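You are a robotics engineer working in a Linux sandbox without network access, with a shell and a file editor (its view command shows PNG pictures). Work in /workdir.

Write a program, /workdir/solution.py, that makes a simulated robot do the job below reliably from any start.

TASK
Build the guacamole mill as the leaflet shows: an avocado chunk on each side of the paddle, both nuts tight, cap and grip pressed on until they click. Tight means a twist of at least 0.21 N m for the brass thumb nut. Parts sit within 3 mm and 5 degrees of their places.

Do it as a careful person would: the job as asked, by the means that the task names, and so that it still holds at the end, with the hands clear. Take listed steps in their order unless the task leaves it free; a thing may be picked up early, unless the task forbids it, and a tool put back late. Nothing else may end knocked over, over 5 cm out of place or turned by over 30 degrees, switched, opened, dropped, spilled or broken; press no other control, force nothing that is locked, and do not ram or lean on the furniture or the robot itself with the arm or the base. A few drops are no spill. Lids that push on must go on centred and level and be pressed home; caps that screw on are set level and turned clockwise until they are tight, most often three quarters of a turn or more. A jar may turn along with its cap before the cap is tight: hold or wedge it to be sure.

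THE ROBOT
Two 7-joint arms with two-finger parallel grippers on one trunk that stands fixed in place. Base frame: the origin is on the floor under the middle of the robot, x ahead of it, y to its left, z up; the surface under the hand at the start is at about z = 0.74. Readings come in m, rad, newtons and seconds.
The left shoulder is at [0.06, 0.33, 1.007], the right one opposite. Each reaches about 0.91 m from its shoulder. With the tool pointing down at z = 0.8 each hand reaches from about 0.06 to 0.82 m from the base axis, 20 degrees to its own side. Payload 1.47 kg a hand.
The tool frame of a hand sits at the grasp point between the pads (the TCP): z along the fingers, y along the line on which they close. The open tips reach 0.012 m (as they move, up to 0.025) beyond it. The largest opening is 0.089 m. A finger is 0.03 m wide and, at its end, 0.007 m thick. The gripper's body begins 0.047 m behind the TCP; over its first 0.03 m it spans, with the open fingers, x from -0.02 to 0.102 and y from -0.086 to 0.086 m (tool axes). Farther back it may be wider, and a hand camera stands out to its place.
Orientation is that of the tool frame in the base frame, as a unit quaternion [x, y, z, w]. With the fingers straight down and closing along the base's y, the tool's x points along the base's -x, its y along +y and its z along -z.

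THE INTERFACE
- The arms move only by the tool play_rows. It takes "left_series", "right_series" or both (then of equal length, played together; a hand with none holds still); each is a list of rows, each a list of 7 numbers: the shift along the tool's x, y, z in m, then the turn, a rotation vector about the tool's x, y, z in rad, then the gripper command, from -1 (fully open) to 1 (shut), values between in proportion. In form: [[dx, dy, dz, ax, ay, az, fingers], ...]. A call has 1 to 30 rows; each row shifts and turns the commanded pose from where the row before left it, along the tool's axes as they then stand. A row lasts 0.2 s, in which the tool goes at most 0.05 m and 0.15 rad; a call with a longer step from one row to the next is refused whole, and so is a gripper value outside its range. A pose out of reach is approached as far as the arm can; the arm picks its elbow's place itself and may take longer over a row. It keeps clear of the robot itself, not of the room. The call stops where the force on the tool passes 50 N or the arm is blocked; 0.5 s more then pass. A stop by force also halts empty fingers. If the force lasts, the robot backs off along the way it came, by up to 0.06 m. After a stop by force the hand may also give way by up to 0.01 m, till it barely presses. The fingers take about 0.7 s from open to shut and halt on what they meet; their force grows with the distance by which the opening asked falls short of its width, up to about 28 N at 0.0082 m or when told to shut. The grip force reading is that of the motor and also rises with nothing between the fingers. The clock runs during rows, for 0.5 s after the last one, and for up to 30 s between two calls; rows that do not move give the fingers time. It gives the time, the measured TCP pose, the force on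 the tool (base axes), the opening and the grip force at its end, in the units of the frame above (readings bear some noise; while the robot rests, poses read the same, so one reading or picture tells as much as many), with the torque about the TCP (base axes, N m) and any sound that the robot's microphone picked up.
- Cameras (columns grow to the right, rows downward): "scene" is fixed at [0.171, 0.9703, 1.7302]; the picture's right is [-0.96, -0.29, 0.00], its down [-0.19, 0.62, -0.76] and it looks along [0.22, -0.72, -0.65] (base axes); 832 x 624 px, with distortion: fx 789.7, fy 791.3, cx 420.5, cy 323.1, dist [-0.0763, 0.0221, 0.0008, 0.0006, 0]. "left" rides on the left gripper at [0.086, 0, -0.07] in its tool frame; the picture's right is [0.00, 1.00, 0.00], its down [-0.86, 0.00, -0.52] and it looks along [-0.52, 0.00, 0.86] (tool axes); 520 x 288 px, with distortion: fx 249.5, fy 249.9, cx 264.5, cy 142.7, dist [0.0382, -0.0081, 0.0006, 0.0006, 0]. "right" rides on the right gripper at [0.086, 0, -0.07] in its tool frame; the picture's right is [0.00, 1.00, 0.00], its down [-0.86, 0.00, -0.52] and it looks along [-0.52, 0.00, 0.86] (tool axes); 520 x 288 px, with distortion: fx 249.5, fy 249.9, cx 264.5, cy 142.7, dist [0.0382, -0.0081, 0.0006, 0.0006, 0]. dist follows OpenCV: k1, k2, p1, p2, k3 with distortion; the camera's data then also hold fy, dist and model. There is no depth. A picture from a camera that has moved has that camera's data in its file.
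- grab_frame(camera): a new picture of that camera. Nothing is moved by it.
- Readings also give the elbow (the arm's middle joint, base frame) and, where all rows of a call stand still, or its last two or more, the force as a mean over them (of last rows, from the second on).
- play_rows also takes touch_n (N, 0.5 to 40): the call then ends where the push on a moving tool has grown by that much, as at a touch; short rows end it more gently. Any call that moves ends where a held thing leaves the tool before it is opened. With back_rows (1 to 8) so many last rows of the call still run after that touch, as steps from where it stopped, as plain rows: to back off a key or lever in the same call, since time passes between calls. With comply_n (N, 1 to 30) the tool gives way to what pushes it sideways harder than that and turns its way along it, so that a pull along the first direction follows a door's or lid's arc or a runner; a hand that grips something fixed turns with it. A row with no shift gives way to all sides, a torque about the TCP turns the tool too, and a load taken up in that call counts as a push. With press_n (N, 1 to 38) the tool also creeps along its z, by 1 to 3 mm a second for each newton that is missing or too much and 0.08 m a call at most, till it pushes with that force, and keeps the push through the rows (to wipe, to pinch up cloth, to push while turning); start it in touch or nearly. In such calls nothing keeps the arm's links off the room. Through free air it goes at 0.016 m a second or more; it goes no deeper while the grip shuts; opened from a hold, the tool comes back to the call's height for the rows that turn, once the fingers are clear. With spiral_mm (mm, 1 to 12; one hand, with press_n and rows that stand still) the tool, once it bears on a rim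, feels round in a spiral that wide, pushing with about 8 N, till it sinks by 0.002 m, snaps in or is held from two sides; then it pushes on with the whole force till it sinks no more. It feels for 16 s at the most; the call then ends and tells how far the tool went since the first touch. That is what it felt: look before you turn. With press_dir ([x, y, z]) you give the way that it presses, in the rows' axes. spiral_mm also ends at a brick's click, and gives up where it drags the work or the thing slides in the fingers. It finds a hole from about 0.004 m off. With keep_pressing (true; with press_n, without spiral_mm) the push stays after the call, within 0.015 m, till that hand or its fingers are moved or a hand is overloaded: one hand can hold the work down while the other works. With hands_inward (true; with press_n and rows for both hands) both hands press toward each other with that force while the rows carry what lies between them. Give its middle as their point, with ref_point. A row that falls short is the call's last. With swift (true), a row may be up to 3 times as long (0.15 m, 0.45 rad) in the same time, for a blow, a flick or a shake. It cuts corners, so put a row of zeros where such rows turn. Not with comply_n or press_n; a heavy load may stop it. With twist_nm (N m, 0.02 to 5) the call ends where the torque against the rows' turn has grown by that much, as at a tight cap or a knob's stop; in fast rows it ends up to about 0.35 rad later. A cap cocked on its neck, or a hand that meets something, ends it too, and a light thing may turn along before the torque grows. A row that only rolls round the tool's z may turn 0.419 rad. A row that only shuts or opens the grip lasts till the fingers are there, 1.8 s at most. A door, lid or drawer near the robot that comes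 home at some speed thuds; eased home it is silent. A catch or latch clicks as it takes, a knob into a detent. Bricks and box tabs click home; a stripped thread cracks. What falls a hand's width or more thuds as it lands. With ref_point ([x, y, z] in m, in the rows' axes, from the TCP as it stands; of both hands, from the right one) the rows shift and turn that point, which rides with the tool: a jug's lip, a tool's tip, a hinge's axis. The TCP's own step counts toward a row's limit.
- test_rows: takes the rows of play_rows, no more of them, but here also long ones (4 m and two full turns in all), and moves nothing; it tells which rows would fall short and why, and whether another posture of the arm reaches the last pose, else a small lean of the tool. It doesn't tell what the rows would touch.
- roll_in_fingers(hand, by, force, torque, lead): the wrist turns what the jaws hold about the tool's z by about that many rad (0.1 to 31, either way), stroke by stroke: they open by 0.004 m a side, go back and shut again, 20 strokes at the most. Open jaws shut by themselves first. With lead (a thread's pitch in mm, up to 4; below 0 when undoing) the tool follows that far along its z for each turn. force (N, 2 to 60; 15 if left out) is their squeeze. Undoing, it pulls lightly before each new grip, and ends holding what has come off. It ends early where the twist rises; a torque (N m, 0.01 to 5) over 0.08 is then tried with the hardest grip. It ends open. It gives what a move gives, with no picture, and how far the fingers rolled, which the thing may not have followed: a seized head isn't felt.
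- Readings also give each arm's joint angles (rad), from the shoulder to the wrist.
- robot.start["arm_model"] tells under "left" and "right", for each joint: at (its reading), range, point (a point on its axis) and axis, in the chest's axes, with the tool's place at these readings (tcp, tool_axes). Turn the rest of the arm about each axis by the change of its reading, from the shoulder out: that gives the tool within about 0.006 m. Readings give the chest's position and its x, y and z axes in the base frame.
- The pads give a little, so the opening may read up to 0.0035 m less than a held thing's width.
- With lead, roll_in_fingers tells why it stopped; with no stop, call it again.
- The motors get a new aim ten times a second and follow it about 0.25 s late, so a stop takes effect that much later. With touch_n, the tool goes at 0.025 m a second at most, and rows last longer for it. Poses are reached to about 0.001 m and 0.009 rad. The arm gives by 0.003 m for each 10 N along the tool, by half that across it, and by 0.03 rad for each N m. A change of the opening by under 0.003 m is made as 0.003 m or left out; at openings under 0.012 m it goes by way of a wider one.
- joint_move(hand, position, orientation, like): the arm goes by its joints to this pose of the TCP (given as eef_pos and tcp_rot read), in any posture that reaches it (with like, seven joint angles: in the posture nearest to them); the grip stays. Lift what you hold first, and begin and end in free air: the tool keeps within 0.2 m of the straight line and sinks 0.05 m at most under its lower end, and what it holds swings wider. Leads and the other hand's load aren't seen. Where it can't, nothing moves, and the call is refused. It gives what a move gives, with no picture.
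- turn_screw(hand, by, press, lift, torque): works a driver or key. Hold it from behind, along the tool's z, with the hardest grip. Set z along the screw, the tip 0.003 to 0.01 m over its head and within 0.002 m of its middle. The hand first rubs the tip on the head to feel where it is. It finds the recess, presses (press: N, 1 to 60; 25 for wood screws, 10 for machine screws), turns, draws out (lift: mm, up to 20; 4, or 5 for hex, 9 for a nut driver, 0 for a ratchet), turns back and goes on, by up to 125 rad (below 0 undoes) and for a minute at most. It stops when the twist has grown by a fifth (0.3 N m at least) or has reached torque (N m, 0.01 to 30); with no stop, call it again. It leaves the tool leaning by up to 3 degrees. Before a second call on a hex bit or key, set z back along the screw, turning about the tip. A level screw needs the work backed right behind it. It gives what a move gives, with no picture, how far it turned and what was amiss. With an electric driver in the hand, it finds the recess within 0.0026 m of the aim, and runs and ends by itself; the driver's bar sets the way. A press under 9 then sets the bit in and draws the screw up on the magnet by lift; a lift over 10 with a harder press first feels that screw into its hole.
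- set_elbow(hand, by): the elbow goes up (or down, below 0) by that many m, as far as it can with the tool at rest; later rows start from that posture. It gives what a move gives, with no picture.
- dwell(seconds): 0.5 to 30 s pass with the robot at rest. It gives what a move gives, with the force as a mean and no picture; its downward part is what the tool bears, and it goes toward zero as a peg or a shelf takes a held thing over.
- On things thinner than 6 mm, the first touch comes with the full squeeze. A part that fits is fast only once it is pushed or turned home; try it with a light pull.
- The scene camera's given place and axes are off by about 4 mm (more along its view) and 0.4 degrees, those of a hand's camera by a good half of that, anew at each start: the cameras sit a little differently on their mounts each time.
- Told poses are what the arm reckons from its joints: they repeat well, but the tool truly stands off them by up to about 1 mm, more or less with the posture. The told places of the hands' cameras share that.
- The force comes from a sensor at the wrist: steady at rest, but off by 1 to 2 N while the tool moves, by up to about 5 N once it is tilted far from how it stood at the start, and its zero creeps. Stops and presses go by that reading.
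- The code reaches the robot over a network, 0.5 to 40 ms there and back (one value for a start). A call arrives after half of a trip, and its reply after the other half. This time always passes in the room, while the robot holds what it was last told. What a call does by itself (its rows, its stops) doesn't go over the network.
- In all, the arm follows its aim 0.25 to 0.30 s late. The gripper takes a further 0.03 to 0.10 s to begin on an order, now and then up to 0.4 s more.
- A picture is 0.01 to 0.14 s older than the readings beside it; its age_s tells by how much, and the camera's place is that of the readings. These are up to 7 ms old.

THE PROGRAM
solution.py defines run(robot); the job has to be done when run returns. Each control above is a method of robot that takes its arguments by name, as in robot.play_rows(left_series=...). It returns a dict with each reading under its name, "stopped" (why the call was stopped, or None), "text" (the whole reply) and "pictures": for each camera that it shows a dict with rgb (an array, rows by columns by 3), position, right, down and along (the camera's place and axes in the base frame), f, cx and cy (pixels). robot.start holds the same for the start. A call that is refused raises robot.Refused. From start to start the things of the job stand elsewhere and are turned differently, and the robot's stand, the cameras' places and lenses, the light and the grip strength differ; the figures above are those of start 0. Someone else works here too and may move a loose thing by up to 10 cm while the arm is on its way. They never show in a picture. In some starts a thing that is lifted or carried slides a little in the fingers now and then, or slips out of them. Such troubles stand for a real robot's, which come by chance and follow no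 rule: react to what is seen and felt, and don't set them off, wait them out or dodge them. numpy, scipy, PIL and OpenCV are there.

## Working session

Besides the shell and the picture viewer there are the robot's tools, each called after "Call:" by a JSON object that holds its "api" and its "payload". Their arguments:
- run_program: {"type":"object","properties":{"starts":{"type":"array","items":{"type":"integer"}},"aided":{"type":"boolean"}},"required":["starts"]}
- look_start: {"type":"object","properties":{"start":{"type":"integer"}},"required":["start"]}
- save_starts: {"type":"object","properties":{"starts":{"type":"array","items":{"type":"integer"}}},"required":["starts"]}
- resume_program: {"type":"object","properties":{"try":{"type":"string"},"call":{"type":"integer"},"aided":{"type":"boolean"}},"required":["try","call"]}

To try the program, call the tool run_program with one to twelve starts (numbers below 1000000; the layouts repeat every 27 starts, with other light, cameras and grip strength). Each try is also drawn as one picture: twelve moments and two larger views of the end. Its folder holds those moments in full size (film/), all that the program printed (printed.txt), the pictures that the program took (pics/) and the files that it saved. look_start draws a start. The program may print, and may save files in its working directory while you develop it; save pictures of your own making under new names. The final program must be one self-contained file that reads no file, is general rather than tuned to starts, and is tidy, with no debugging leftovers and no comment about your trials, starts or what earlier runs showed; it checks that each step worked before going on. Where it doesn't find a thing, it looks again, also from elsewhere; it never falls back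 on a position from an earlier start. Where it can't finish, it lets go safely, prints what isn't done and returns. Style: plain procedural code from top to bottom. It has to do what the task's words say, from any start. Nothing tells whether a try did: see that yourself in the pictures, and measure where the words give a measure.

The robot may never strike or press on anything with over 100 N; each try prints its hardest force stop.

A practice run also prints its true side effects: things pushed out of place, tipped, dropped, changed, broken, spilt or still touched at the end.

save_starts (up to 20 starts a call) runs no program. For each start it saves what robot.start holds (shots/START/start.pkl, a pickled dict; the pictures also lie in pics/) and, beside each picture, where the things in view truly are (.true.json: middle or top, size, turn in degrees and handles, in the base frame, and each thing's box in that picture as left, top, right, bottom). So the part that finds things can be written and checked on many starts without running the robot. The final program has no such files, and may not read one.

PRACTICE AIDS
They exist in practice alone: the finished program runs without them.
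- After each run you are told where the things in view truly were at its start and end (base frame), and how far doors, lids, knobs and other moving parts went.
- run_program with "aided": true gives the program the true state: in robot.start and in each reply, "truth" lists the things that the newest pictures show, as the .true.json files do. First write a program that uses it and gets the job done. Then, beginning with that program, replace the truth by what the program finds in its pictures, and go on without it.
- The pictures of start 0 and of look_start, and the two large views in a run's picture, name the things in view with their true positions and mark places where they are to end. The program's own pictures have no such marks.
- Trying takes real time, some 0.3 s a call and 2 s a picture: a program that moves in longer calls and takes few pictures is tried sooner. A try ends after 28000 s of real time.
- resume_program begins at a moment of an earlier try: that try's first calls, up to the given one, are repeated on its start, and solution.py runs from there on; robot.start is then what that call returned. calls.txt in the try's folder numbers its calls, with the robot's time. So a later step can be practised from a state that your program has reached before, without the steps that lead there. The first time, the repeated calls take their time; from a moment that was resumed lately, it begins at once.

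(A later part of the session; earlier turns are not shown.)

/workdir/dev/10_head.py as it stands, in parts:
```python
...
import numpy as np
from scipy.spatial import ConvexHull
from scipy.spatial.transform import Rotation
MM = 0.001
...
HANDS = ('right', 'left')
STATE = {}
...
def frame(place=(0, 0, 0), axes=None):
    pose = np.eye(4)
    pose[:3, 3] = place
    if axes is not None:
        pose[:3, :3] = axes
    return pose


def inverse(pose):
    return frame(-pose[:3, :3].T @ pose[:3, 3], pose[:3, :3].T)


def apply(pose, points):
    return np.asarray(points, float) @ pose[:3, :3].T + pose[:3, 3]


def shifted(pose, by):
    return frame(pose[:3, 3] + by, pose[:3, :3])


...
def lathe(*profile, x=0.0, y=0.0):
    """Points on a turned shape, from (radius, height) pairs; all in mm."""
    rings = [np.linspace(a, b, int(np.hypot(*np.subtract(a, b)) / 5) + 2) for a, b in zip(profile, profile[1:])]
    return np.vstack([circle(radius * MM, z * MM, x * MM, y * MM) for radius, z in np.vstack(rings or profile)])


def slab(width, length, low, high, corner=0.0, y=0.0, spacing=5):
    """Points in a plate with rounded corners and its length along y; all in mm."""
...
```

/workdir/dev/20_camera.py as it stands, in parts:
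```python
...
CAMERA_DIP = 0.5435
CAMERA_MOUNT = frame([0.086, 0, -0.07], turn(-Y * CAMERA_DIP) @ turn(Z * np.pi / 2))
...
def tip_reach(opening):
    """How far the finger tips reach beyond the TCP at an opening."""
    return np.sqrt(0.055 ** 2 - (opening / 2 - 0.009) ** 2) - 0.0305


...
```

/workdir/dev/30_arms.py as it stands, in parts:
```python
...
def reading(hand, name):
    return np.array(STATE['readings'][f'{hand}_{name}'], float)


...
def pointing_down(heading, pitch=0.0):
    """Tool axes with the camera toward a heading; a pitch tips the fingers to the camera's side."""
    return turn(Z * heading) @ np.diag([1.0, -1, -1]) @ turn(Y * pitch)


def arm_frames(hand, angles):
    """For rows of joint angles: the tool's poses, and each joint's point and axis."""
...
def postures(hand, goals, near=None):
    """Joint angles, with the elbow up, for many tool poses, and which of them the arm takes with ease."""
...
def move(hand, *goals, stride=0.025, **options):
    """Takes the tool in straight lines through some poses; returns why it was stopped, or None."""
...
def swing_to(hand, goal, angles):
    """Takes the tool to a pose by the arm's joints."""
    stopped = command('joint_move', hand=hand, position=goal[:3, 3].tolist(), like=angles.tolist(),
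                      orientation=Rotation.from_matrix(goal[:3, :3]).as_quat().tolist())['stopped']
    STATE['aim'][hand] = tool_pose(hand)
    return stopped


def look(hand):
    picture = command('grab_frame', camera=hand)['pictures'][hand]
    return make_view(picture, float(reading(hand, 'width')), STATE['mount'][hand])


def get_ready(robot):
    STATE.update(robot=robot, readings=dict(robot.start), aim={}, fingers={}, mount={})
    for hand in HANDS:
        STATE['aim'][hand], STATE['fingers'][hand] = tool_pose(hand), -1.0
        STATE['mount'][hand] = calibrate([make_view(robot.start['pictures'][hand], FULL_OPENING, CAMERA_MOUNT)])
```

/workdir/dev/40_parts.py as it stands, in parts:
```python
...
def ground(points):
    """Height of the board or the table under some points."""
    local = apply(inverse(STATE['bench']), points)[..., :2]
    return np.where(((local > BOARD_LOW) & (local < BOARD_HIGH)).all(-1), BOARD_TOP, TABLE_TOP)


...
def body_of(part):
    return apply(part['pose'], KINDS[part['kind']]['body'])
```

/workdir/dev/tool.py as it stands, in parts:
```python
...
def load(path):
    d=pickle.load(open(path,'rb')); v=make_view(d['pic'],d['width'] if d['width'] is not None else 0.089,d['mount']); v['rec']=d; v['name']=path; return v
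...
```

```bash
cd /workdir; cat > dev/60_routes.py <<'E'


# ---------------------------------------------------------------- finding room for the hand

PARKED = {'right': frame([0.26, -0.35, 1.14], pointing_down(0)), 'left': frame([0.26, 0.56, 1.14], pointing_down(0.8))}
# The pegs and the paddle's socket on the board, and a fence before the things at the table's far left.
FIXTURES = np.vstack([*[lathe((4, 0), (4, 13), x=x, y=y) for x in (-5, 55) for y in (-330, -390)],
                      lathe((11, 0), (11, 16), x=-85, y=-345), slab(500, 1, 0, 100, y=545, spacing=12)])


class Setback(Exception):
    """A step did not go as planned."""


def hand_boxes(opening):
    """The hand as boxes (low corner, high corner) in the tool's axes; the first four are its pads."""
    half, tip = opening / 2 / MM, tip_reach(opening) / MM
    finger = np.array([[[-15, half, tip - 11], [15, half + 7.5, tip]], [[-16, half, tip - 45], [16, half + 13.5, tip - 11]],
                       [[-13, half, tip - 55], [13, half + 24, tip - 45]], [[-13, half, tip - 66], [13, half + 38, tip - 55]],
                       [[-8, half + 10, -85], [8, 52 + 0.76 * half, tip - 63]]])
    fingers = np.stack([finger, np.sort(finger * [1, -1, 1], axis=1)], 1).reshape(-1, 2, 3)
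    return MM * np.concatenate([fingers, [
        [[-24, -53, -70], [24, 53, -47]], [[-31, -53, -110], [31, 53, -70]], [[-40, -55, -230], [40, 55, -110]],
        [[-58, -18, -120], [-30, 18, -77]], [[73, -14, -100], [111, 14, -63]],
        [[55, -7, -112], [80, 7, -85]], [[30, -7, -130], [55, 7, -100]]]])


def box_corners(boxes):
    return np.stack([boxes[:, pick, [0, 1, 2]] for pick in np.ndindex(2, 2, 2)], 1).reshape(-1, 3)


def gap_to(points, pose, boxes):
    """The least distance from some points to boxes that ride on a pose, up to 5 cm."""
    local = apply(inverse(pose), points).astype(np.float32)
    local = local[((local > boxes[:, 0].min(0) - 0.05) & (local < boxes[:, 1].max(0) + 0.05)).all(1)]
    gaps = [np.maximum(np.maximum(low - local, local - high), 0) for low, high in boxes.astype(np.float32)]
    return np.sqrt(min((gap * gap).sum(1).min(initial=0.0025) for gap in gaps))


def headroom(pose, boxes):
    """The least distance of boxes that ride on a pose from the bench, and from the wall less a margin."""
    points = apply(pose, box_corners(boxes))
    return min((points[:, 2] - ground(points)).min(), apply(inverse(STATE['bench']), points)[:, 1].min() - WALL - 0.012)


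def obstacles(*but):
    """Points on all that stands on the bench, but for some parts."""
    rim = slab(*(BOARD_HIGH - BOARD_LOW) / MM, 0, 0)[::2] + [*(BOARD_LOW + BOARD_HIGH) / 2, 0]
    rim = rim[np.isclose(rim[:, :2], BOARD_LOW).any(1) | np.isclose(rim[:, :2], BOARD_HIGH).any(1)]
    points = np.vstack([apply(STATE['bench'], np.vstack([FIXTURES, rim])), *STATE['cradles'],
                        *[body_of(part) for part in STATE['parts'] if not any(part is other for other in but)]])
    return points[np.unique(np.round(points / 0.003) @ [1e6, 1e3, 1], return_index=True)[1]]


def arm_gaps(hand, angles, points):
    """For rows of joint angles: the least distance of forearm and wrist from some points and from the wall."""
    joints = arm_frames(hand, angles)[1]
    balls = np.stack([joints[:, 3], (joints[:, 3] + joints[:, 4]) / 2, joints[:, 4], joints[:, 6]], 1)
    radii = np.array([0.1, 0.095, 0.095, 0.06])
    to_wall = apply(inverse(STATE['bench']), balls)[..., 1] - WALL
    return (np.minimum(cKDTree(points).query(balls, distance_upper_bound=0.16)[0], to_wall) - radii).min(1)


def judge(hand, poses, openings, points, rise, least=1.5 * MM):
    """What each tool pose costs, coming down on it from above: infinite if it is out of reach or has no room."""
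    poses = np.array(poses)
    angles, good = postures(hand, poses)
    above, good_above = postures(hand, [shifted(pose, Z * rise) for pose in poses], angles)
    good &= good_above & (np.abs(above - angles).max(1) < 0.5 + 3 * rise) & (arm_gaps(hand, angles, points) > 0.005)
    costs = np.full(len(poses), np.inf)
    shapes = [hand_boxes(opening) for opening in openings]
    for index in np.flatnonzero(good):
        if min(headroom(poses[index], boxes) for boxes in shapes) < least:
            continue
        gap = 0.05
        for height in np.linspace(0, rise, int(rise / 0.03) + 2):
            gap = min(gap, gap_to(points, shifted(poses[index], Z * height), shapes[0]) + height / 20) if gap > least else 0
        if gap > least:
            costs[index] = 4 * np.exp(-gap / 0.005) + 0.1 * angles[index, 6] ** 2 + 0.3 * abs(angles[index, 4])
    return costs


def route_is_clear(hand, stations, points):
    """Whether the hand and its load stay clear while the joints go evenly from each posture to the next."""
    path = np.vstack([np.linspace(a, b, int(np.abs(b - a).max() / 0.06) + 3) for a, b in zip(stations, stations[1:])])
    poses = arm_frames(hand, path)[0]
    shapes = [(np.eye(4), hand_boxes(float(reading(hand, 'width'))))]
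    if STATE['held']:
        body = KINDS[STATE['held']['part']['kind']]['body']
        shapes.append((STATE['held']['pose'], np.array([[body.min(0), body.max(0)]])))
    return arm_gaps(hand, path, points).min() > -0.01 and all(
        min(gap_to(points, pose @ place, boxes), headroom(pose @ place, boxes)) > 0.022
        for pose in poses[np.argsort(poses[:, 2, 3])] for place, boxes in shapes)


def travel(hand, goal):
    """Takes the tool to a pose by the lowest clear route: straight up, across by the joints, straight down."""
    other = HANDS[hand == 'right']
    if np.linalg.norm(STATE['aim'][other][:3, 3] - PARKED[other][:3, 3]) > 0.01 and goal is not PARKED[hand]:
        travel(other, PARKED[other])
    points = obstacles(*[STATE['held']['part']] if STATE['held'] else [])
    rises = np.array([0, 0.02, 0.045, 0.08, 0.12, 0.16, 0.2, 0.25])
    starts, ends = ([shifted(pose, Z * rise) for rise in rises] for pose in (STATE['aim'][hand], goal))
    leaving, can_leave = postures(hand, starts, reading(hand, 'joint angles'))
    leaving[0], can_leave[0] = reading(hand, 'joint angles'), True
    arriving, can_arrive = postures(hand, ends, postures(hand, [goal])[0][0])
    detours = [[], *[[frame([0.42, y, 1.16], pointing_down(0))] for y in (0.2 if hand == 'left' else -0.2,)]]
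    for detour in detours:
        by_way = list(postures(hand, detour)[0]) if detour else []
        for up, down in sorted(np.ndindex(len(rises), len(rises)), key=lambda pair: rises[list(pair)].sum()):
            if can_leave[:up + 1].all() and can_arrive[:down + 1].all() and route_is_clear(
                    hand, [leaving[up], *by_way, arriving[down]], points):
                stopped = up and move(hand, starts[up], stride=0.03)
                for pose, angles in zip([*detour, ends[down]], [*by_way, arriving[down]]):
                    stopped = stopped or swing_to(hand, pose, angles)
                stopped = stopped or down and move(hand, goal, stride=0.03)
                if stopped:
                    raise Setback(f'the {hand} hand was stopped on its way: {stopped}')
                return
    raise Setback(f'no clear route for the {hand} hand')


def hands_for(spot):
    """The hands that may work at a spot, the handier one first."""
    return ('left', 'right') if spot[1] > STATE['bench'][1, 3] + 0.12 else ('right', 'left')[:1 + (spot[1] > -0.2)]


def view_of(spot, distance, heading=None, dips=(90, 75, 60), hand=None):
    """Takes a picture of a spot from the handiest place, if given with the camera toward a heading."""
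    points = obstacles()
    headings = np.arange(12) * np.pi / 6 if heading is None else heading + np.radians([0, -15, 15, -30, 30, -50, 50])
    for hand in [hand] if hand else hands_for(spot):
        for dip in np.radians(dips):
            axes = [pointing_down(angle, dip - np.pi / 2 + CAMERA_DIP) for angle in headings]
            poses = [frame(spot - tool @ apply(CAMERA_MOUNT, Z * distance), tool) for tool in axes]
            costs = judge(hand, poses, [float(reading(hand, 'width'))], points, 0.02, least=0.02)
            costs += 0 if heading is None else 3 * np.abs(headings - heading)
            if np.isfinite(costs.min()):
                travel(hand, poses[costs.argmin()])
                return look(hand)
    return None
E
sed -i 's/from scipy.spatial import ConvexHull/from scipy.spatial import ConvexHull, cKDTree/' dev/10_head.py
sed -i "s/STATE.update(robot=robot, readings=dict(robot.start), aim={}, fingers={}, mount={})/STATE.update(robot=robot, readings=dict(robot.start), aim={}, fingers={}, mount={}, parts=[], cradles=[], held=None)/" dev/30_arms.py
python3 - <<'E'
import pickle,numpy as np
for s in range(0,40,1):
    st=pickle.load(open(f'/workdir/shots/{s}/start.pkl','rb'))
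    if s<27: print(s,np.round(st['left_eef_pos'],2),np.round(st['right_eef_pos'],2),np.round(st['right_joint angles'],1),np.round(st['left_joint angles'],1)) if s%3==0 else 0
P=np.array([[pickle.load(open(f'/workdir/shots/{s}/start.pkl','rb'))[h+'_eef_pos'] for h in('left','right')] for s in range(40)]); print(P.min(0),P.max(0))
E
```

```text
0 [0.46 0.01 1.08] [ 0.37 -0.36  1.1 ] [-1.  -0.7  0.6  2.1  0.4  1.6  2.6] [ 0.5  0.1  0.2  1.6 -0.   1.5 -2.4]
3 [0.39 0.05 1.05] [ 0.47 -0.32  1.01] [ 1.3 -0.5 -1.   2.1 -0.5  1.3 -2.7] [ 0.6 -0.2  0.1  2.   0.   1.3 -2.5]
6 [ 0.46 -0.01  1.07] [ 0.4  -0.46  1.04] [-1.1 -0.5  0.6  2.2  0.3  1.4  2.5] [ 0.4  0.2  0.3  1.6 -0.   1.4 -2.4]
9 [0.46 0.08 1.05] [ 0.47 -0.28  1.  ] [ 1.3 -0.4 -1.   2.1 -0.4  1.3 -2.7] [ 0.5 -0.   0.1  1.9  0.   1.3 -2.6]
12 [0.45 0.09 1.04] [ 0.46 -0.39  1.05] [-1.1 -0.4  0.8  2.   0.3  1.4  2.8] [ 0.5 -0.1  0.1  1.9  0.   1.3 -2.6]
15 [0.5  0.34 1.03] [ 0.38 -0.08  1.1 ] [ 0.7 -0.2 -0.   1.9 -0.   1.5 -2.5] [ 1.3  1.2 -2.   1.9  1.   1.8  2.3]
18 [0.52 0.1  1.04] [ 0.38 -0.27  1.08] [ 1.3 -0.8 -0.7  2.2 -0.5  1.6 -2.4] [ 0.1  0.1  0.4  1.7 -0.   1.3 -2.6]
21 [0.35 0.17 1.1 ] [ 0.43 -0.16  1.01] [ 1.4 -0.4 -0.9  2.2 -0.3  1.3 -2.4] [ 1.1 -0.6 -0.4  2.1 -0.2  1.5 -2.4]
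24 [0.46 0.01 1.08] [ 0.49 -0.37  1.01] [ 1.3 -0.5 -1.2  2.1 -0.5  1.3 -2.8] [ 0.4  0.1  0.3  1.6 -0.   1.4 -2.4]
[[ 0.3502 -0.0276  0.9773]
 [ 0.3484 -0.4623  0.9996]] [[ 0.5427  0.3407  1.103 ]
 [ 0.5857 -0.0754  1.1078]]
```

```bash
cd /workdir; ls; ls dev; wc -l dev/*.py; cat dev/build.sh; cat dev/10_head.py dev/20_camera.py
```

```text
__pycache__
dev
dump.py
dump2.py
m.png
m2.png
pics
runs
shots
solution.py
start0
10_head.py
20_camera.py
30_arms.py
40_parts.py
50_seeing.py
60_routes.py
build.sh
dbg.py
e1.py
e2.py
fingers.py
geo.py
kin.py
lib0.py
lib1.py
mont.py
t1.py
t2.py
tool.py
   92 dev/10_head.py
  128 dev/20_camera.py
  113 dev/30_arms.py
  101 dev/40_parts.py
  225 dev/50_seeing.py
  141 dev/60_routes.py
   20 dev/dbg.py
   15 dev/e1.py
   52 dev/e2.py
   80 dev/fingers.py
   16 dev/geo.py
   40 dev/kin.py
   43 dev/lib0.py
   27 dev/lib1.py
   11 dev/mont.py
   29 dev/t1.py
   21 dev/t2.py
   83 dev/tool.py
 1237 total
#!/bin/bash
# usage: build.sh [extra files...]
cd /workdir; cat dev/[1-7][0-9]_*.py "$@" > solution.py; python3 -m py_compile solution.py && wc -l solution.py
"""Builds the guacamole mill in the leaflet's order, by sight and by touch."""

import cv2
import numpy as np
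from scipy.spatial import ConvexHull, cKDTree
from scipy.spatial.transform import Rotation

MM = 0.001
X, Y, Z = np.eye(3)
HANDS = ('right', 'left')
STATE = {}


# ---------------------------------------------------------------- geometry

def unit(v):
    return np.asarray(v, float) / max(np.linalg.norm(v), 1e-12)


def turn(vector):
    """Rotation matrix of a rotation vector."""
    return cv2.Rodrigues(np.array(vector, float))[0]


def turn_of(matrix):
    """Rotation vector of a rotation matrix."""
    return Rotation.from_matrix(matrix[:3, :3]).as_rotvec()


def frame(place=(0, 0, 0), axes=None):
    pose = np.eye(4)
    pose[:3, 3] = place
    if axes is not None:
        pose[:3, :3] = axes
    return pose


def inverse(pose):
    return frame(-pose[:3, :3].T @ pose[:3, 3], pose[:3, :3].T)


def apply(pose, points):
    return np.asarray(points, float) @ pose[:3, :3].T + pose[:3, 3]


def shifted(pose, by):
    return frame(pose[:3, 3] + by, pose[:3, :3])


def swing(start, end):
    """The smallest rotation that takes one direction to another."""
    start, end = unit(start), unit(end)
    axis = np.cross(start, end)
    if np.linalg.norm(axis) < 1e-9:
        axis = np.cross(start, X if abs(start[0]) < 0.9 else Y)
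    return turn(unit(axis) * np.arccos(np.clip(start @ end, -1, 1)))


def lean_of(pose):
    """Angle between a thing's own z and the vertical, in degrees."""
    return np.degrees(np.arccos(np.clip(pose[2, 2], -1, 1)))


def heading_of(pose):
    level = swing(pose[:3, 2], Z) @ pose[:3, :3]
    return np.arctan2(level[1, 0], level[0, 0])


def wrap(angle, period=2 * np.pi):
    return (angle + period / 2) % period - period / 2


def circle(radius, z, x=0.0, y=0.0):
    count = int(np.clip(1300 * radius, 16, 72))
    angle = (np.arange(count) + 0.5) * 2 * np.pi / count
    return np.c_[x + radius * np.cos(angle), y + radius * np.sin(angle), np.full(count, float(z))]


def lathe(*profile, x=0.0, y=0.0):
    """Points on a turned shape, from (radius, height) pairs; all in mm."""
    rings = [np.linspace(a, b, int(np.hypot(*np.subtract(a, b)) / 5) + 2) for a, b in zip(profile, profile[1:])]
    return np.vstack([circle(radius * MM, z * MM, x * MM, y * MM) for radius, z in np.vstack(rings or profile)])


def slab(width, length, low, high, corner=0.0, y=0.0, spacing=5):
    """Points in a plate with rounded corners and its length along y; all in mm."""
    grid = np.meshgrid(*[np.linspace(a, b, int((b - a) / spacing) + 2) for a, b in
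                         ((-width / 2, width / 2), (-length / 2, length / 2), (low, high))])
    points = np.stack(grid, -1).reshape(-1, 3)
    beyond = points - np.clip(points, *np.outer([-1, 1], [width / 2 - corner, length / 2 - corner, np.inf]))
    points -= beyond * np.maximum(0, 1 - corner / (np.linalg.norm(beyond, axis=1)[:, None] + 1e-9))
    return (points + Y * y) * MM

# ---------------------------------------------------------------- the hand cameras

CAMERA_DIP = 0.5435
CAMERA_MOUNT = frame([0.086, 0, -0.07], turn(-Y * CAMERA_DIP) @ turn(Z * np.pi / 2))
FULL_OPENING = 0.089
# Straight stretches of the outline of one fully open finger, in the tool's axes.
FINGER_EDGES = MM * np.array([
    [[15.0, -51.6, 11.54], [15.0, -47.6, 11.54]], [[9.0, -44.4, 11.15], [-11.0, -44.4, 11.09]],
    [[-13.88, -44.4, 7.0], [-13.99, -44.4, -12.0]], [[15.0, -52.3, -1.0], [15.0, -52.3, 8.0]],
    [[15.0, -53.28, -22.0], [15.0, -53.23, -8.0]]])


def tip_reach(opening):
    """How far the finger tips reach beyond the TCP at an opening."""
    return np.sqrt(0.055 ** 2 - (opening / 2 - 0.009) ** 2) - 0.0305


def make_view(picture, opening, mount):
    """A picture freed of its distortion, with the poses of its tool and its camera."""
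    lens = np.array([[picture['f'], 0, picture['cx']], [0, picture['fy'], picture['cy']], [0, 0, 1]])
    maps = cv2.initUndistortRectifyMap(lens, np.array(picture['dist'], float), None, lens,
                                       picture['rgb'].shape[1::-1], cv2.CV_32FC1)
    image = cv2.remap(picture['rgb'].astype(np.float32), *maps, cv2.INTER_CUBIC, borderMode=cv2.BORDER_REPLICATE)
    axes = Rotation.from_matrix(np.array([picture['right'], picture['down'], picture['along']]).T).as_matrix()
    tool = frame(picture['position'], axes) @ inverse(CAMERA_MOUNT)
    return {'image': cv2.GaussianBlur(np.maximum(image, 0), (0, 0), 0.7), 'lens': lens, 'tool': tool,
            'eye': tool @ mount, 'opening': opening, 'maps': {}}


def project(view, points):
    local = (np.asarray(points, float) - view['eye'][:3, 3]) @ view['eye'][:3, :3]
    return local[..., :2] / np.maximum(local[..., 2:], 0.01) * np.diag(view['lens'])[:2] + view['lens'][:2, 2]


def rays(view, pixels):
    flat = (np.asarray(pixels, float) - view['lens'][:2, 2]) / np.diag(view['lens'])[:2]
    return np.concatenate([flat, np.ones_like(flat[..., :1])], -1) @ view['eye'][:3, :3].T


def on_level(view, pixels, z):
    """Where the rays of pixels meet the level plane at height z."""
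    way = rays(view, pixels)
    return view['eye'][:3, 3] + way * (z - view['eye'][2, 3]) / np.minimum(way[..., 2:], -1e-6)


def sample(image, pixels):
    pixels = np.asarray(pixels, np.float32)
    return cv2.remap(image, pixels[..., 0], pixels[..., 1], cv2.INTER_LINEAR, borderMode=cv2.BORDER_REPLICATE)


def visible(view, points, margin=1.2 * MM):
    """Which points lie inside the picture and not behind a finger."""
    pixels = project(view, points)
    height, width = view['image'].shape[:2]
    seen = (pixels > 5).all(1) & (pixels < [width - 6, height - 6]).all(1)
    to_tool = inverse(view['tool'])
    eye = apply(to_tool, view['eye'][:3, 3])
    way = apply(to_tool, points) - eye + 1e-9
    for low, high in finger_boxes(view['opening']):
        a, b = (low - margin - eye) / way, (high + margin - eye) / way
        enter, leave = np.minimum(a, b).max(1), np.maximum(a, b).min(1)
        seen &= (enter > leave) | (enter > 1)
    return seen


def finger_boxes(opening):
    """Both fingers as boxes (low corner, high corner) in the tool's axes."""
    half, tip = opening / 2, tip_reach(opening)
    one = np.array([[[-0.015, half, tip - 0.011], [0.015, half + 0.0075, tip]],
                    [[-0.016, half, tip - 0.045], [0.016, half + 0.0135, tip - 0.011]],
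                    [[-0.013, half - 0.001, -0.06], [0.013, half + 0.028, tip - 0.041]]])
    return np.concatenate([one, np.sort(one * [1, -1, 1], axis=1)])


def find_edges(view, pixels, normals, reach, likeness):
    """Along each outward normal: the offset of the edge at which likeness falls, and its strength."""
    steps = np.arange(-reach - 3, reach + 3.01, 0.5)
    line = pixels[:, None] + steps[None, :, None] * normals[:, None]
    colour = sample(view['image'], line)
    slope = np.linalg.norm(colour[:, 3:] - colour[:, :-3], axis=2)
    like = sample(likeness, line)
    fall = np.maximum(like[:, :-7] - like[:, 7:], 0)
    slope, middle = slope[:, 2:-2], steps[:-7] + 1.75
    peak = np.zeros(slope.shape, bool)
    peak[:, 1:-1] = (slope[:, 1:-1] >= slope[:, :-2]) & (slope[:, 1:-1] >= slope[:, 2:])
    score = peak * fall * np.minimum(slope / 10, 1) * np.exp(-0.5 * (middle / (reach + 1)) ** 2)
    best, row = np.clip(score.argmax(1), 1, slope.shape[1] - 2), np.arange(len(pixels))
    before, at, after = slope[row, best - 1], slope[row, best], slope[row, best + 1]
    fine = np.clip((before - after) / (2 * (before - 2 * at + after) - 1e-6), -0.5, 0.5)
    return middle[best] + 0.5 * fine, score[row, best]


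def calibrate(views):
    """The camera's true mount on the tool, from where the open fingers show in its pictures."""
    part = np.linspace(0, 1, 8)[:, None, None]
    ends = np.concatenate([FINGER_EDGES, FINGER_EDGES[:, ::-1] * [1, -1, 1]])
    points = (ends[:, 0] + part * (ends[:, 1] - ends[:, 0])).reshape(-1, 3)
    along = np.tile(ends[:, 1] - ends[:, 0], (8, 1))
    spread = np.array([1.1 * MM, 1.1 * MM, 2.5 * MM, 0.0035, 0.0035, 0.0035, 0.3])

    def seen_with(error, spots):
        return project({**views[0], 'eye': CAMERA_MOUNT @ frame(error[:3], turn(error[3:6]))}, spots)

    error = np.zeros(7)
    darkness = [-np.log(view['image'].mean(2) + 10) for view in views]
    for reach in (14, 8, 4, 3):
        pixels = seen_with(error, points)
        normals = (seen_with(error, points + 0.01 * along) - pixels)[:, ::-1] * [1, -1]
        normals /= np.linalg.norm(normals, axis=1)[:, None]
        change = np.array([((seen_with(error + 1e-5 * e, points) - pixels) * normals).sum(1) / 1e-5
                           for e in np.eye(7)]).T
        change[:, 6] = 1
        found = np.hstack([find_edges(v, pixels, normals, reach, d) for v, d in zip(views, darkness)])
        change = np.tile(change, (len(views), 1))
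        error += robust_step(change, found[0] - error[6], (found[1] > 0.2) / len(views), spread, error, reach)[0]
    return CAMERA_MOUNT @ frame(error[:3], turn(error[3:6]))


def robust_step(change, offsets, weights, spread, so_far, reach):
    """Least squares step that explains the edge offsets, with strays weighed down and a prior."""
    step = np.zeros(len(spread))
    for scale in np.maximum([reach / 2, reach / 4, reach / 8, reach / 8], 0.4):
        weight = weights / (1 + ((offsets - change @ step) / scale) ** 2) ** 1.5 / 0.3 ** 2
        normal = change.T @ (change * weight[:, None]) + np.diag(spread ** -2.0)
        step = np.linalg.solve(normal, change.T @ (weight * offsets) - so_far / spread ** 2)
    return step, offsets - change @ step
```

```bash
cd /workdir; cat dev/30_arms.py dev/40_parts.py
```

```text
# ---------------------------------------------------------------- the arms

def command(name, **arguments):
    """Calls one of the robot's controls and keeps its readings."""
    reply = getattr(STATE['robot'], name)(**arguments)
    STATE['readings'].update(reply)
    return reply


def reading(hand, name):
    return np.array(STATE['readings'][f'{hand}_{name}'], float)


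def tool_pose(hand):
    return frame(reading(hand, 'eef_pos'), Rotation.from_quat(reading(hand, 'tcp_rot')).as_matrix())


def pointing_down(heading, pitch=0.0):
    """Tool axes with the camera toward a heading; a pitch tips the fingers to the camera's side."""
    return turn(Z * heading) @ np.diag([1.0, -1, -1]) @ turn(Y * pitch)


def arm_frames(hand, angles):
    """For rows of joint angles: the tool's poses, and each joint's point and axis."""
    model = {key: np.array(value, float) for key, value in STATE['robot'].start['arm_model'][hand].items()}
    axes = np.tile(np.eye(3), (len(angles), 1, 1))
    shift = np.tile(np.array(STATE['robot'].start['chest position'], float), (len(angles), 1))
    points, directions = [], []
    for point, axis, change in zip(model['point'], model['axis'], (angles - model['at']).T):
        points.append(axes @ point + shift)
        directions.append(axes @ axis)
        axes = axes @ Rotation.from_rotvec(np.outer(change, unit(axis))).as_matrix()
        shift = points[-1] - axes @ point
    poses = np.tile(np.eye(4), (len(angles), 1, 1))
    poses[:, :3, :3], poses[:, :3, 3] = axes @ model['tool_axes'].T, axes @ model['tcp'] + shift
    return poses, np.stack(points, 1), np.stack(directions, 1)


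def postures(hand, goals, near=None):
    """Joint angles, with the elbow up, for many tool poses, and which of them the arm takes with ease."""
    goals = np.array(goals)
    angles = np.zeros((len(goals), 7)) + ([0, 0, 0, 2, 0, 1.2, 0] if near is None else near)
    for count in range(40):
        poses, points, axes = arm_frames(hand, angles)
        twist = Rotation.from_matrix(goals[:, :3, :3] @ poses[:, :3, :3].transpose(0, 2, 1)).as_rotvec()
        miss = np.hstack([goals[:, :3, 3] - poses[:, :3, 3], 0.3 * twist])
        effect = np.concatenate([np.cross(axes, poses[:, None, :3, 3] - points), 0.3 * axes], 2)
        effect[:, 2] = 0
        if count < 6 and near is None:
            effect[:, 4] = 0
        pull = np.linalg.solve(effect.transpose(0, 2, 1) @ effect + 2e-4 * np.eye(6), miss[..., None])
        step = (effect @ pull)[..., 0]
        angles += step / np.maximum(1, np.abs(step / [0.4, 0.4, 1, 0.4, 0.3, 0.4, 1.5]).max(1))[:, None]
        if count > 6 and np.abs(step).max() < 1e-3:
            break
    angles[:, 6] = wrap(angles[:, 6])
    low, high = np.array([-2.0, -1.8, -3, 0.12, -2.0, -0.5, -2.85]), np.array([2.0, 1.8, 3, 3.05, 2.0, 2.9, 2.85])
    ease = np.linalg.svd(effect, compute_uv=False)[:, 5]
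    good = (np.linalg.norm(miss, axis=1) < MM) & (angles > low).all(1) & (angles < high).all(1) & (ease > 0.035)
    return angles, good


def rows_between(start, end, fingers, stride):
    way, spin = end[:3, 3] - start[:3, 3], turn_of(inverse(start) @ end)
    count = int(max(1, np.ceil(np.linalg.norm(way) / stride), np.ceil(np.linalg.norm(spin) / 0.1)))
    return [[*(way / count @ start[:3, :3] @ turn(spin * row / count)).tolist(), *(spin / count).tolist(), fingers]
            for row in range(count)]


def play(hand, rows, **options):
    """Plays rows; returns why they were stopped, or None."""
    for first in range(0, len(rows), 30):
        stopped = command('play_rows', **{f'{hand}_series': rows[first:first + 30]}, **options)['stopped']
        if stopped:
            return stopped
    return None


def move(hand, *goals, stride=0.025, **options):
    """Takes the tool in straight lines through some poses; returns why it was stopped, or None."""
    path = [STATE['aim'][hand], *goals]
    stopped = play(hand, [row for start, end in zip(path, goals)
                          for row in rows_between(start, end, STATE['fingers'][hand], stride)], **options)
    astray = np.linalg.norm(tool_pose(hand)[:3, 3] - goals[-1][:3, 3]) > 2 * MM
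    STATE['aim'][hand] = tool_pose(hand) if stopped or astray else goals[-1]
    return stopped


def set_opening(hand, opening):
    STATE['fingers'][hand] = float(np.clip(1 - 2 * opening / FULL_OPENING, -1, 1))
    play(hand, [[0, 0, 0, 0, 0, 0, STATE['fingers'][hand]]])


def swing_to(hand, goal, angles):
    """Takes the tool to a pose by the arm's joints."""
    stopped = command('joint_move', hand=hand, position=goal[:3, 3].tolist(), like=angles.tolist(),
                      orientation=Rotation.from_matrix(goal[:3, :3]).as_quat().tolist())['stopped']
    STATE['aim'][hand] = tool_pose(hand)
    return stopped


def look(hand):
    picture = command('grab_frame', camera=hand)['pictures'][hand]
    return make_view(picture, float(reading(hand, 'width')), STATE['mount'][hand])


def get_ready(robot):
    STATE.update(robot=robot, readings=dict(robot.start), aim={}, fingers={}, mount={}, parts=[], cradles=[], held=None)
    for hand in HANDS:
        STATE['aim'][hand], STATE['fingers'][hand] = tool_pose(hand), -1.0
        STATE['mount'][hand] = calibrate([make_view(robot.start['pictures'][hand], FULL_OPENING, CAMERA_MOUNT)])


# ---------------------------------------------------------------- the parts

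TABLE_TOP, BOARD_TOP = 0.74, 0.752
ROD_Y, ROD_TOP = 0.092, 0.199
# The bench round the mill, in the axes of its base: the board's corners, the table's near edge and the wall.
BOARD_LOW, BOARD_HIGH = np.array([-0.225, -0.43]), np.array([0.105, 0.43])
TABLE_EDGE, WALL = -0.254, -0.575


def corners(points):
    flat = np.ptp(points[:, 2]) == 0
    return points[ConvexHull(points[:, :2] if flat else points).vertices]


def edge(colour, points, inward=False, within=None):
    """An outline to be seen in pictures: a colour ends at a convex piece, or inward at a hole, within a rim."""
    return {'colour': colour, 'points': corners(points), 'inward': inward, 'within': within}


def describe(colour, solids, edges=None, body=None, turns=24, flips=False, rests=((0, 0),), count=1):
    """A kind of part, with its origin under its middle and its z up as it sits in the mill.

    Solids are the convex pieces of its main colour. It looks the same in so many turns about z.
    Rests are the (lean in degrees, lift in mm) at which it may be found."""
    body = np.vstack(solids) if body is None else np.vstack(body)
    return {'colour': colour, 'solids': [corners(solid) for solid in solids], 'body': body, 'turns': turns,
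            'edges': edges or [edge(colour, solid) for solid in solids], 'flips': flips, 'rests': rests,
            'count': count, 'height': body[:, 2].max(),
            'middle': (np.vstack(solids).min(0) + np.vstack(solids).max(0)) / 2}


def top_face(points):
    return points[points[:, 2] == points[:, 2].max()]


def spacer(colour, length):
    tube = lathe((10, 0), (10, length))
    return describe(colour, [tube], [edge(colour, tube), edge('dark', lathe((4.6, length)))],
                    flips=True, rests=LYING, count=2)


LYING, CRADLED = ((0, 0), (90, 0)), ((0, 9), (0, 0))
BASE, RODS = slab(150, 230, 0, 18, corner=3, spacing=9), [lathe((4, 18), (4, 199), y=y) for y in (-92, 92)]
LEAFLET = apply(frame(axes=turn(Y * 0.63)), slab(2, 420, 0, 325, spacing=12))
BOWL = lathe((30, 0), (30, 4), (37, 7), (48, 14), (55, 22), (60, 35), (62.5, 56))
DECK, DECK_HOLE = slab(144, 224, 0, 12, corner=12), lathe((55, 0), (55, 12))
HOPPER, HOPPER_RIM = lathe((53.5, 0), (53.5, 12), (61, 12), (61, 15), (57, 15), (64, 66)), lathe((61.5, 66))
SIEVE, SIEVE_HUB = lathe((50, 0), (50, 3), (0.1, 3)), lathe((11, 3), (11, 19))
BLADES = [slab(3, 94, 0.5, 27.5), lathe((11, 16), (11, 28))]
SHAFT = [lathe((5, 28), (5, 106)), lathe((4, 106), (4, 118)), lathe((2.4, 118), (2.4, 128))]
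CHUNK = MM * np.array([[share * np.cos(a) - 14.5, y, share * np.sin(a)] for y in np.linspace(-21, 21, 8)
                       for share in (0, 15, 29 * np.sqrt(1 - ((y - 7) / 50) ** 2)) for a in np.linspace(0, 1.57, 9)])
BRIDGE = slab(30, 220, 0, 14, corner=8, spacing=3)
CRANK, CRANK_PIN = slab(24, 88, 0, 12, corner=8, y=-32, spacing=3), lathe((4, 12), (4, 32), y=-64)
NUT = lathe((14.7, 0), (14.7, 14))
KINDS = {
    'base': describe('red', [BASE], [edge('lit red', top_face(BASE)), *[edge('steel', rod) for rod in RODS]],
                     [BASE, *RODS], turns=2),
    'leaflet': describe('paper', [LEAFLET], turns=1),
    'bowl': describe('blue', [BOWL], body=[BOWL, BOWL * [0.95, 0.95, 1]]),
    'deck': describe('red', [DECK], [edge('lit red', top_face(DECK)), edge('lit red', top_face(DECK_HOLE), True),
                                     *[edge('lit red', lathe((4.7, 12), y=y), True) for y in (-92, 92)]],
                     [DECK[np.hypot(DECK[:, 0], DECK[:, 1]) > 55 * MM], DECK_HOLE], turns=2, rests=CRADLED),
    'hopper': describe('steel', [HOPPER], [edge('steel', HOPPER), edge('light', HOPPER_RIM, True),
                                           edge('light', lathe((51, 3)), within=HOPPER_RIM),
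                                           edge('steel', lathe((45, 3)), True, HOPPER_RIM)],
                       [HOPPER, lathe((45, 3), (51, 3), (55, 15), (61.5, 66))]),
    'sieve': describe('grey', [SIEVE], [edge('grey', SIEVE), edge('brass', SIEVE_HUB), edge('dark', lathe((4.6, 19)))],
                      [SIEVE, SIEVE_HUB]),
    'paddle': describe('green', BLADES, [*[edge('green', p) for p in BLADES], *[edge('steel', p) for p in SHAFT]],
                       BLADES + SHAFT, turns=2),
    'bridge': describe('red', [BRIDGE], [edge('lit red', top_face(BRIDGE)), edge('lit red', lathe((5.5, 14)), True),
                                         *[edge('lit red', lathe((4.7, 14), y=y), True) for y in (-92, 92)]],
                       turns=2, rests=CRADLED),
    'crank': describe('black', [CRANK], [edge('black', CRANK), edge('lit black', top_face(CRANK)),
                                         edge('dark', top_face(slab(6.5, 8.5, 0, 12))), edge('light', CRANK_PIN)],
                      [CRANK, CRANK_PIN], turns=1, rests=CRADLED),
    'long spacer': spacer('black', 75),
    'short spacer': spacer('green', 60),
    'chunk': describe('avocado', [CHUNK], [edge('yellow', CHUNK)], turns=1, count=2),
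    'nut': describe('brass', [NUT], [edge('brass', NUT), edge('dark', lathe((4.2, 14)))], flips=True,
                    rests=((0, 0), (50, 0), (90, 0)), count=2),
    'grip': describe('green', [lathe((9.5, 0), (12, 8), (13, 18), (12.3, 27), (9, 33), (6, 35))], rests=LYING),
    'cap': describe('brass', [lathe((9.4, 0), (9.4, 13), (5.5, 18))], rests=LYING),
}


def ground(points):
    """Height of the board or the table under some points."""
    local = apply(inverse(STATE['bench']), points)[..., :2]
    return np.where(((local > BOARD_LOW) & (local < BOARD_HIGH)).all(-1), BOARD_TOP, TABLE_TOP)


def middle_of(part):
    return apply(part['pose'], KINDS[part['kind']]['middle'])


def body_of(part):
    return apply(part['pose'], KINDS[part['kind']]['body'])
```

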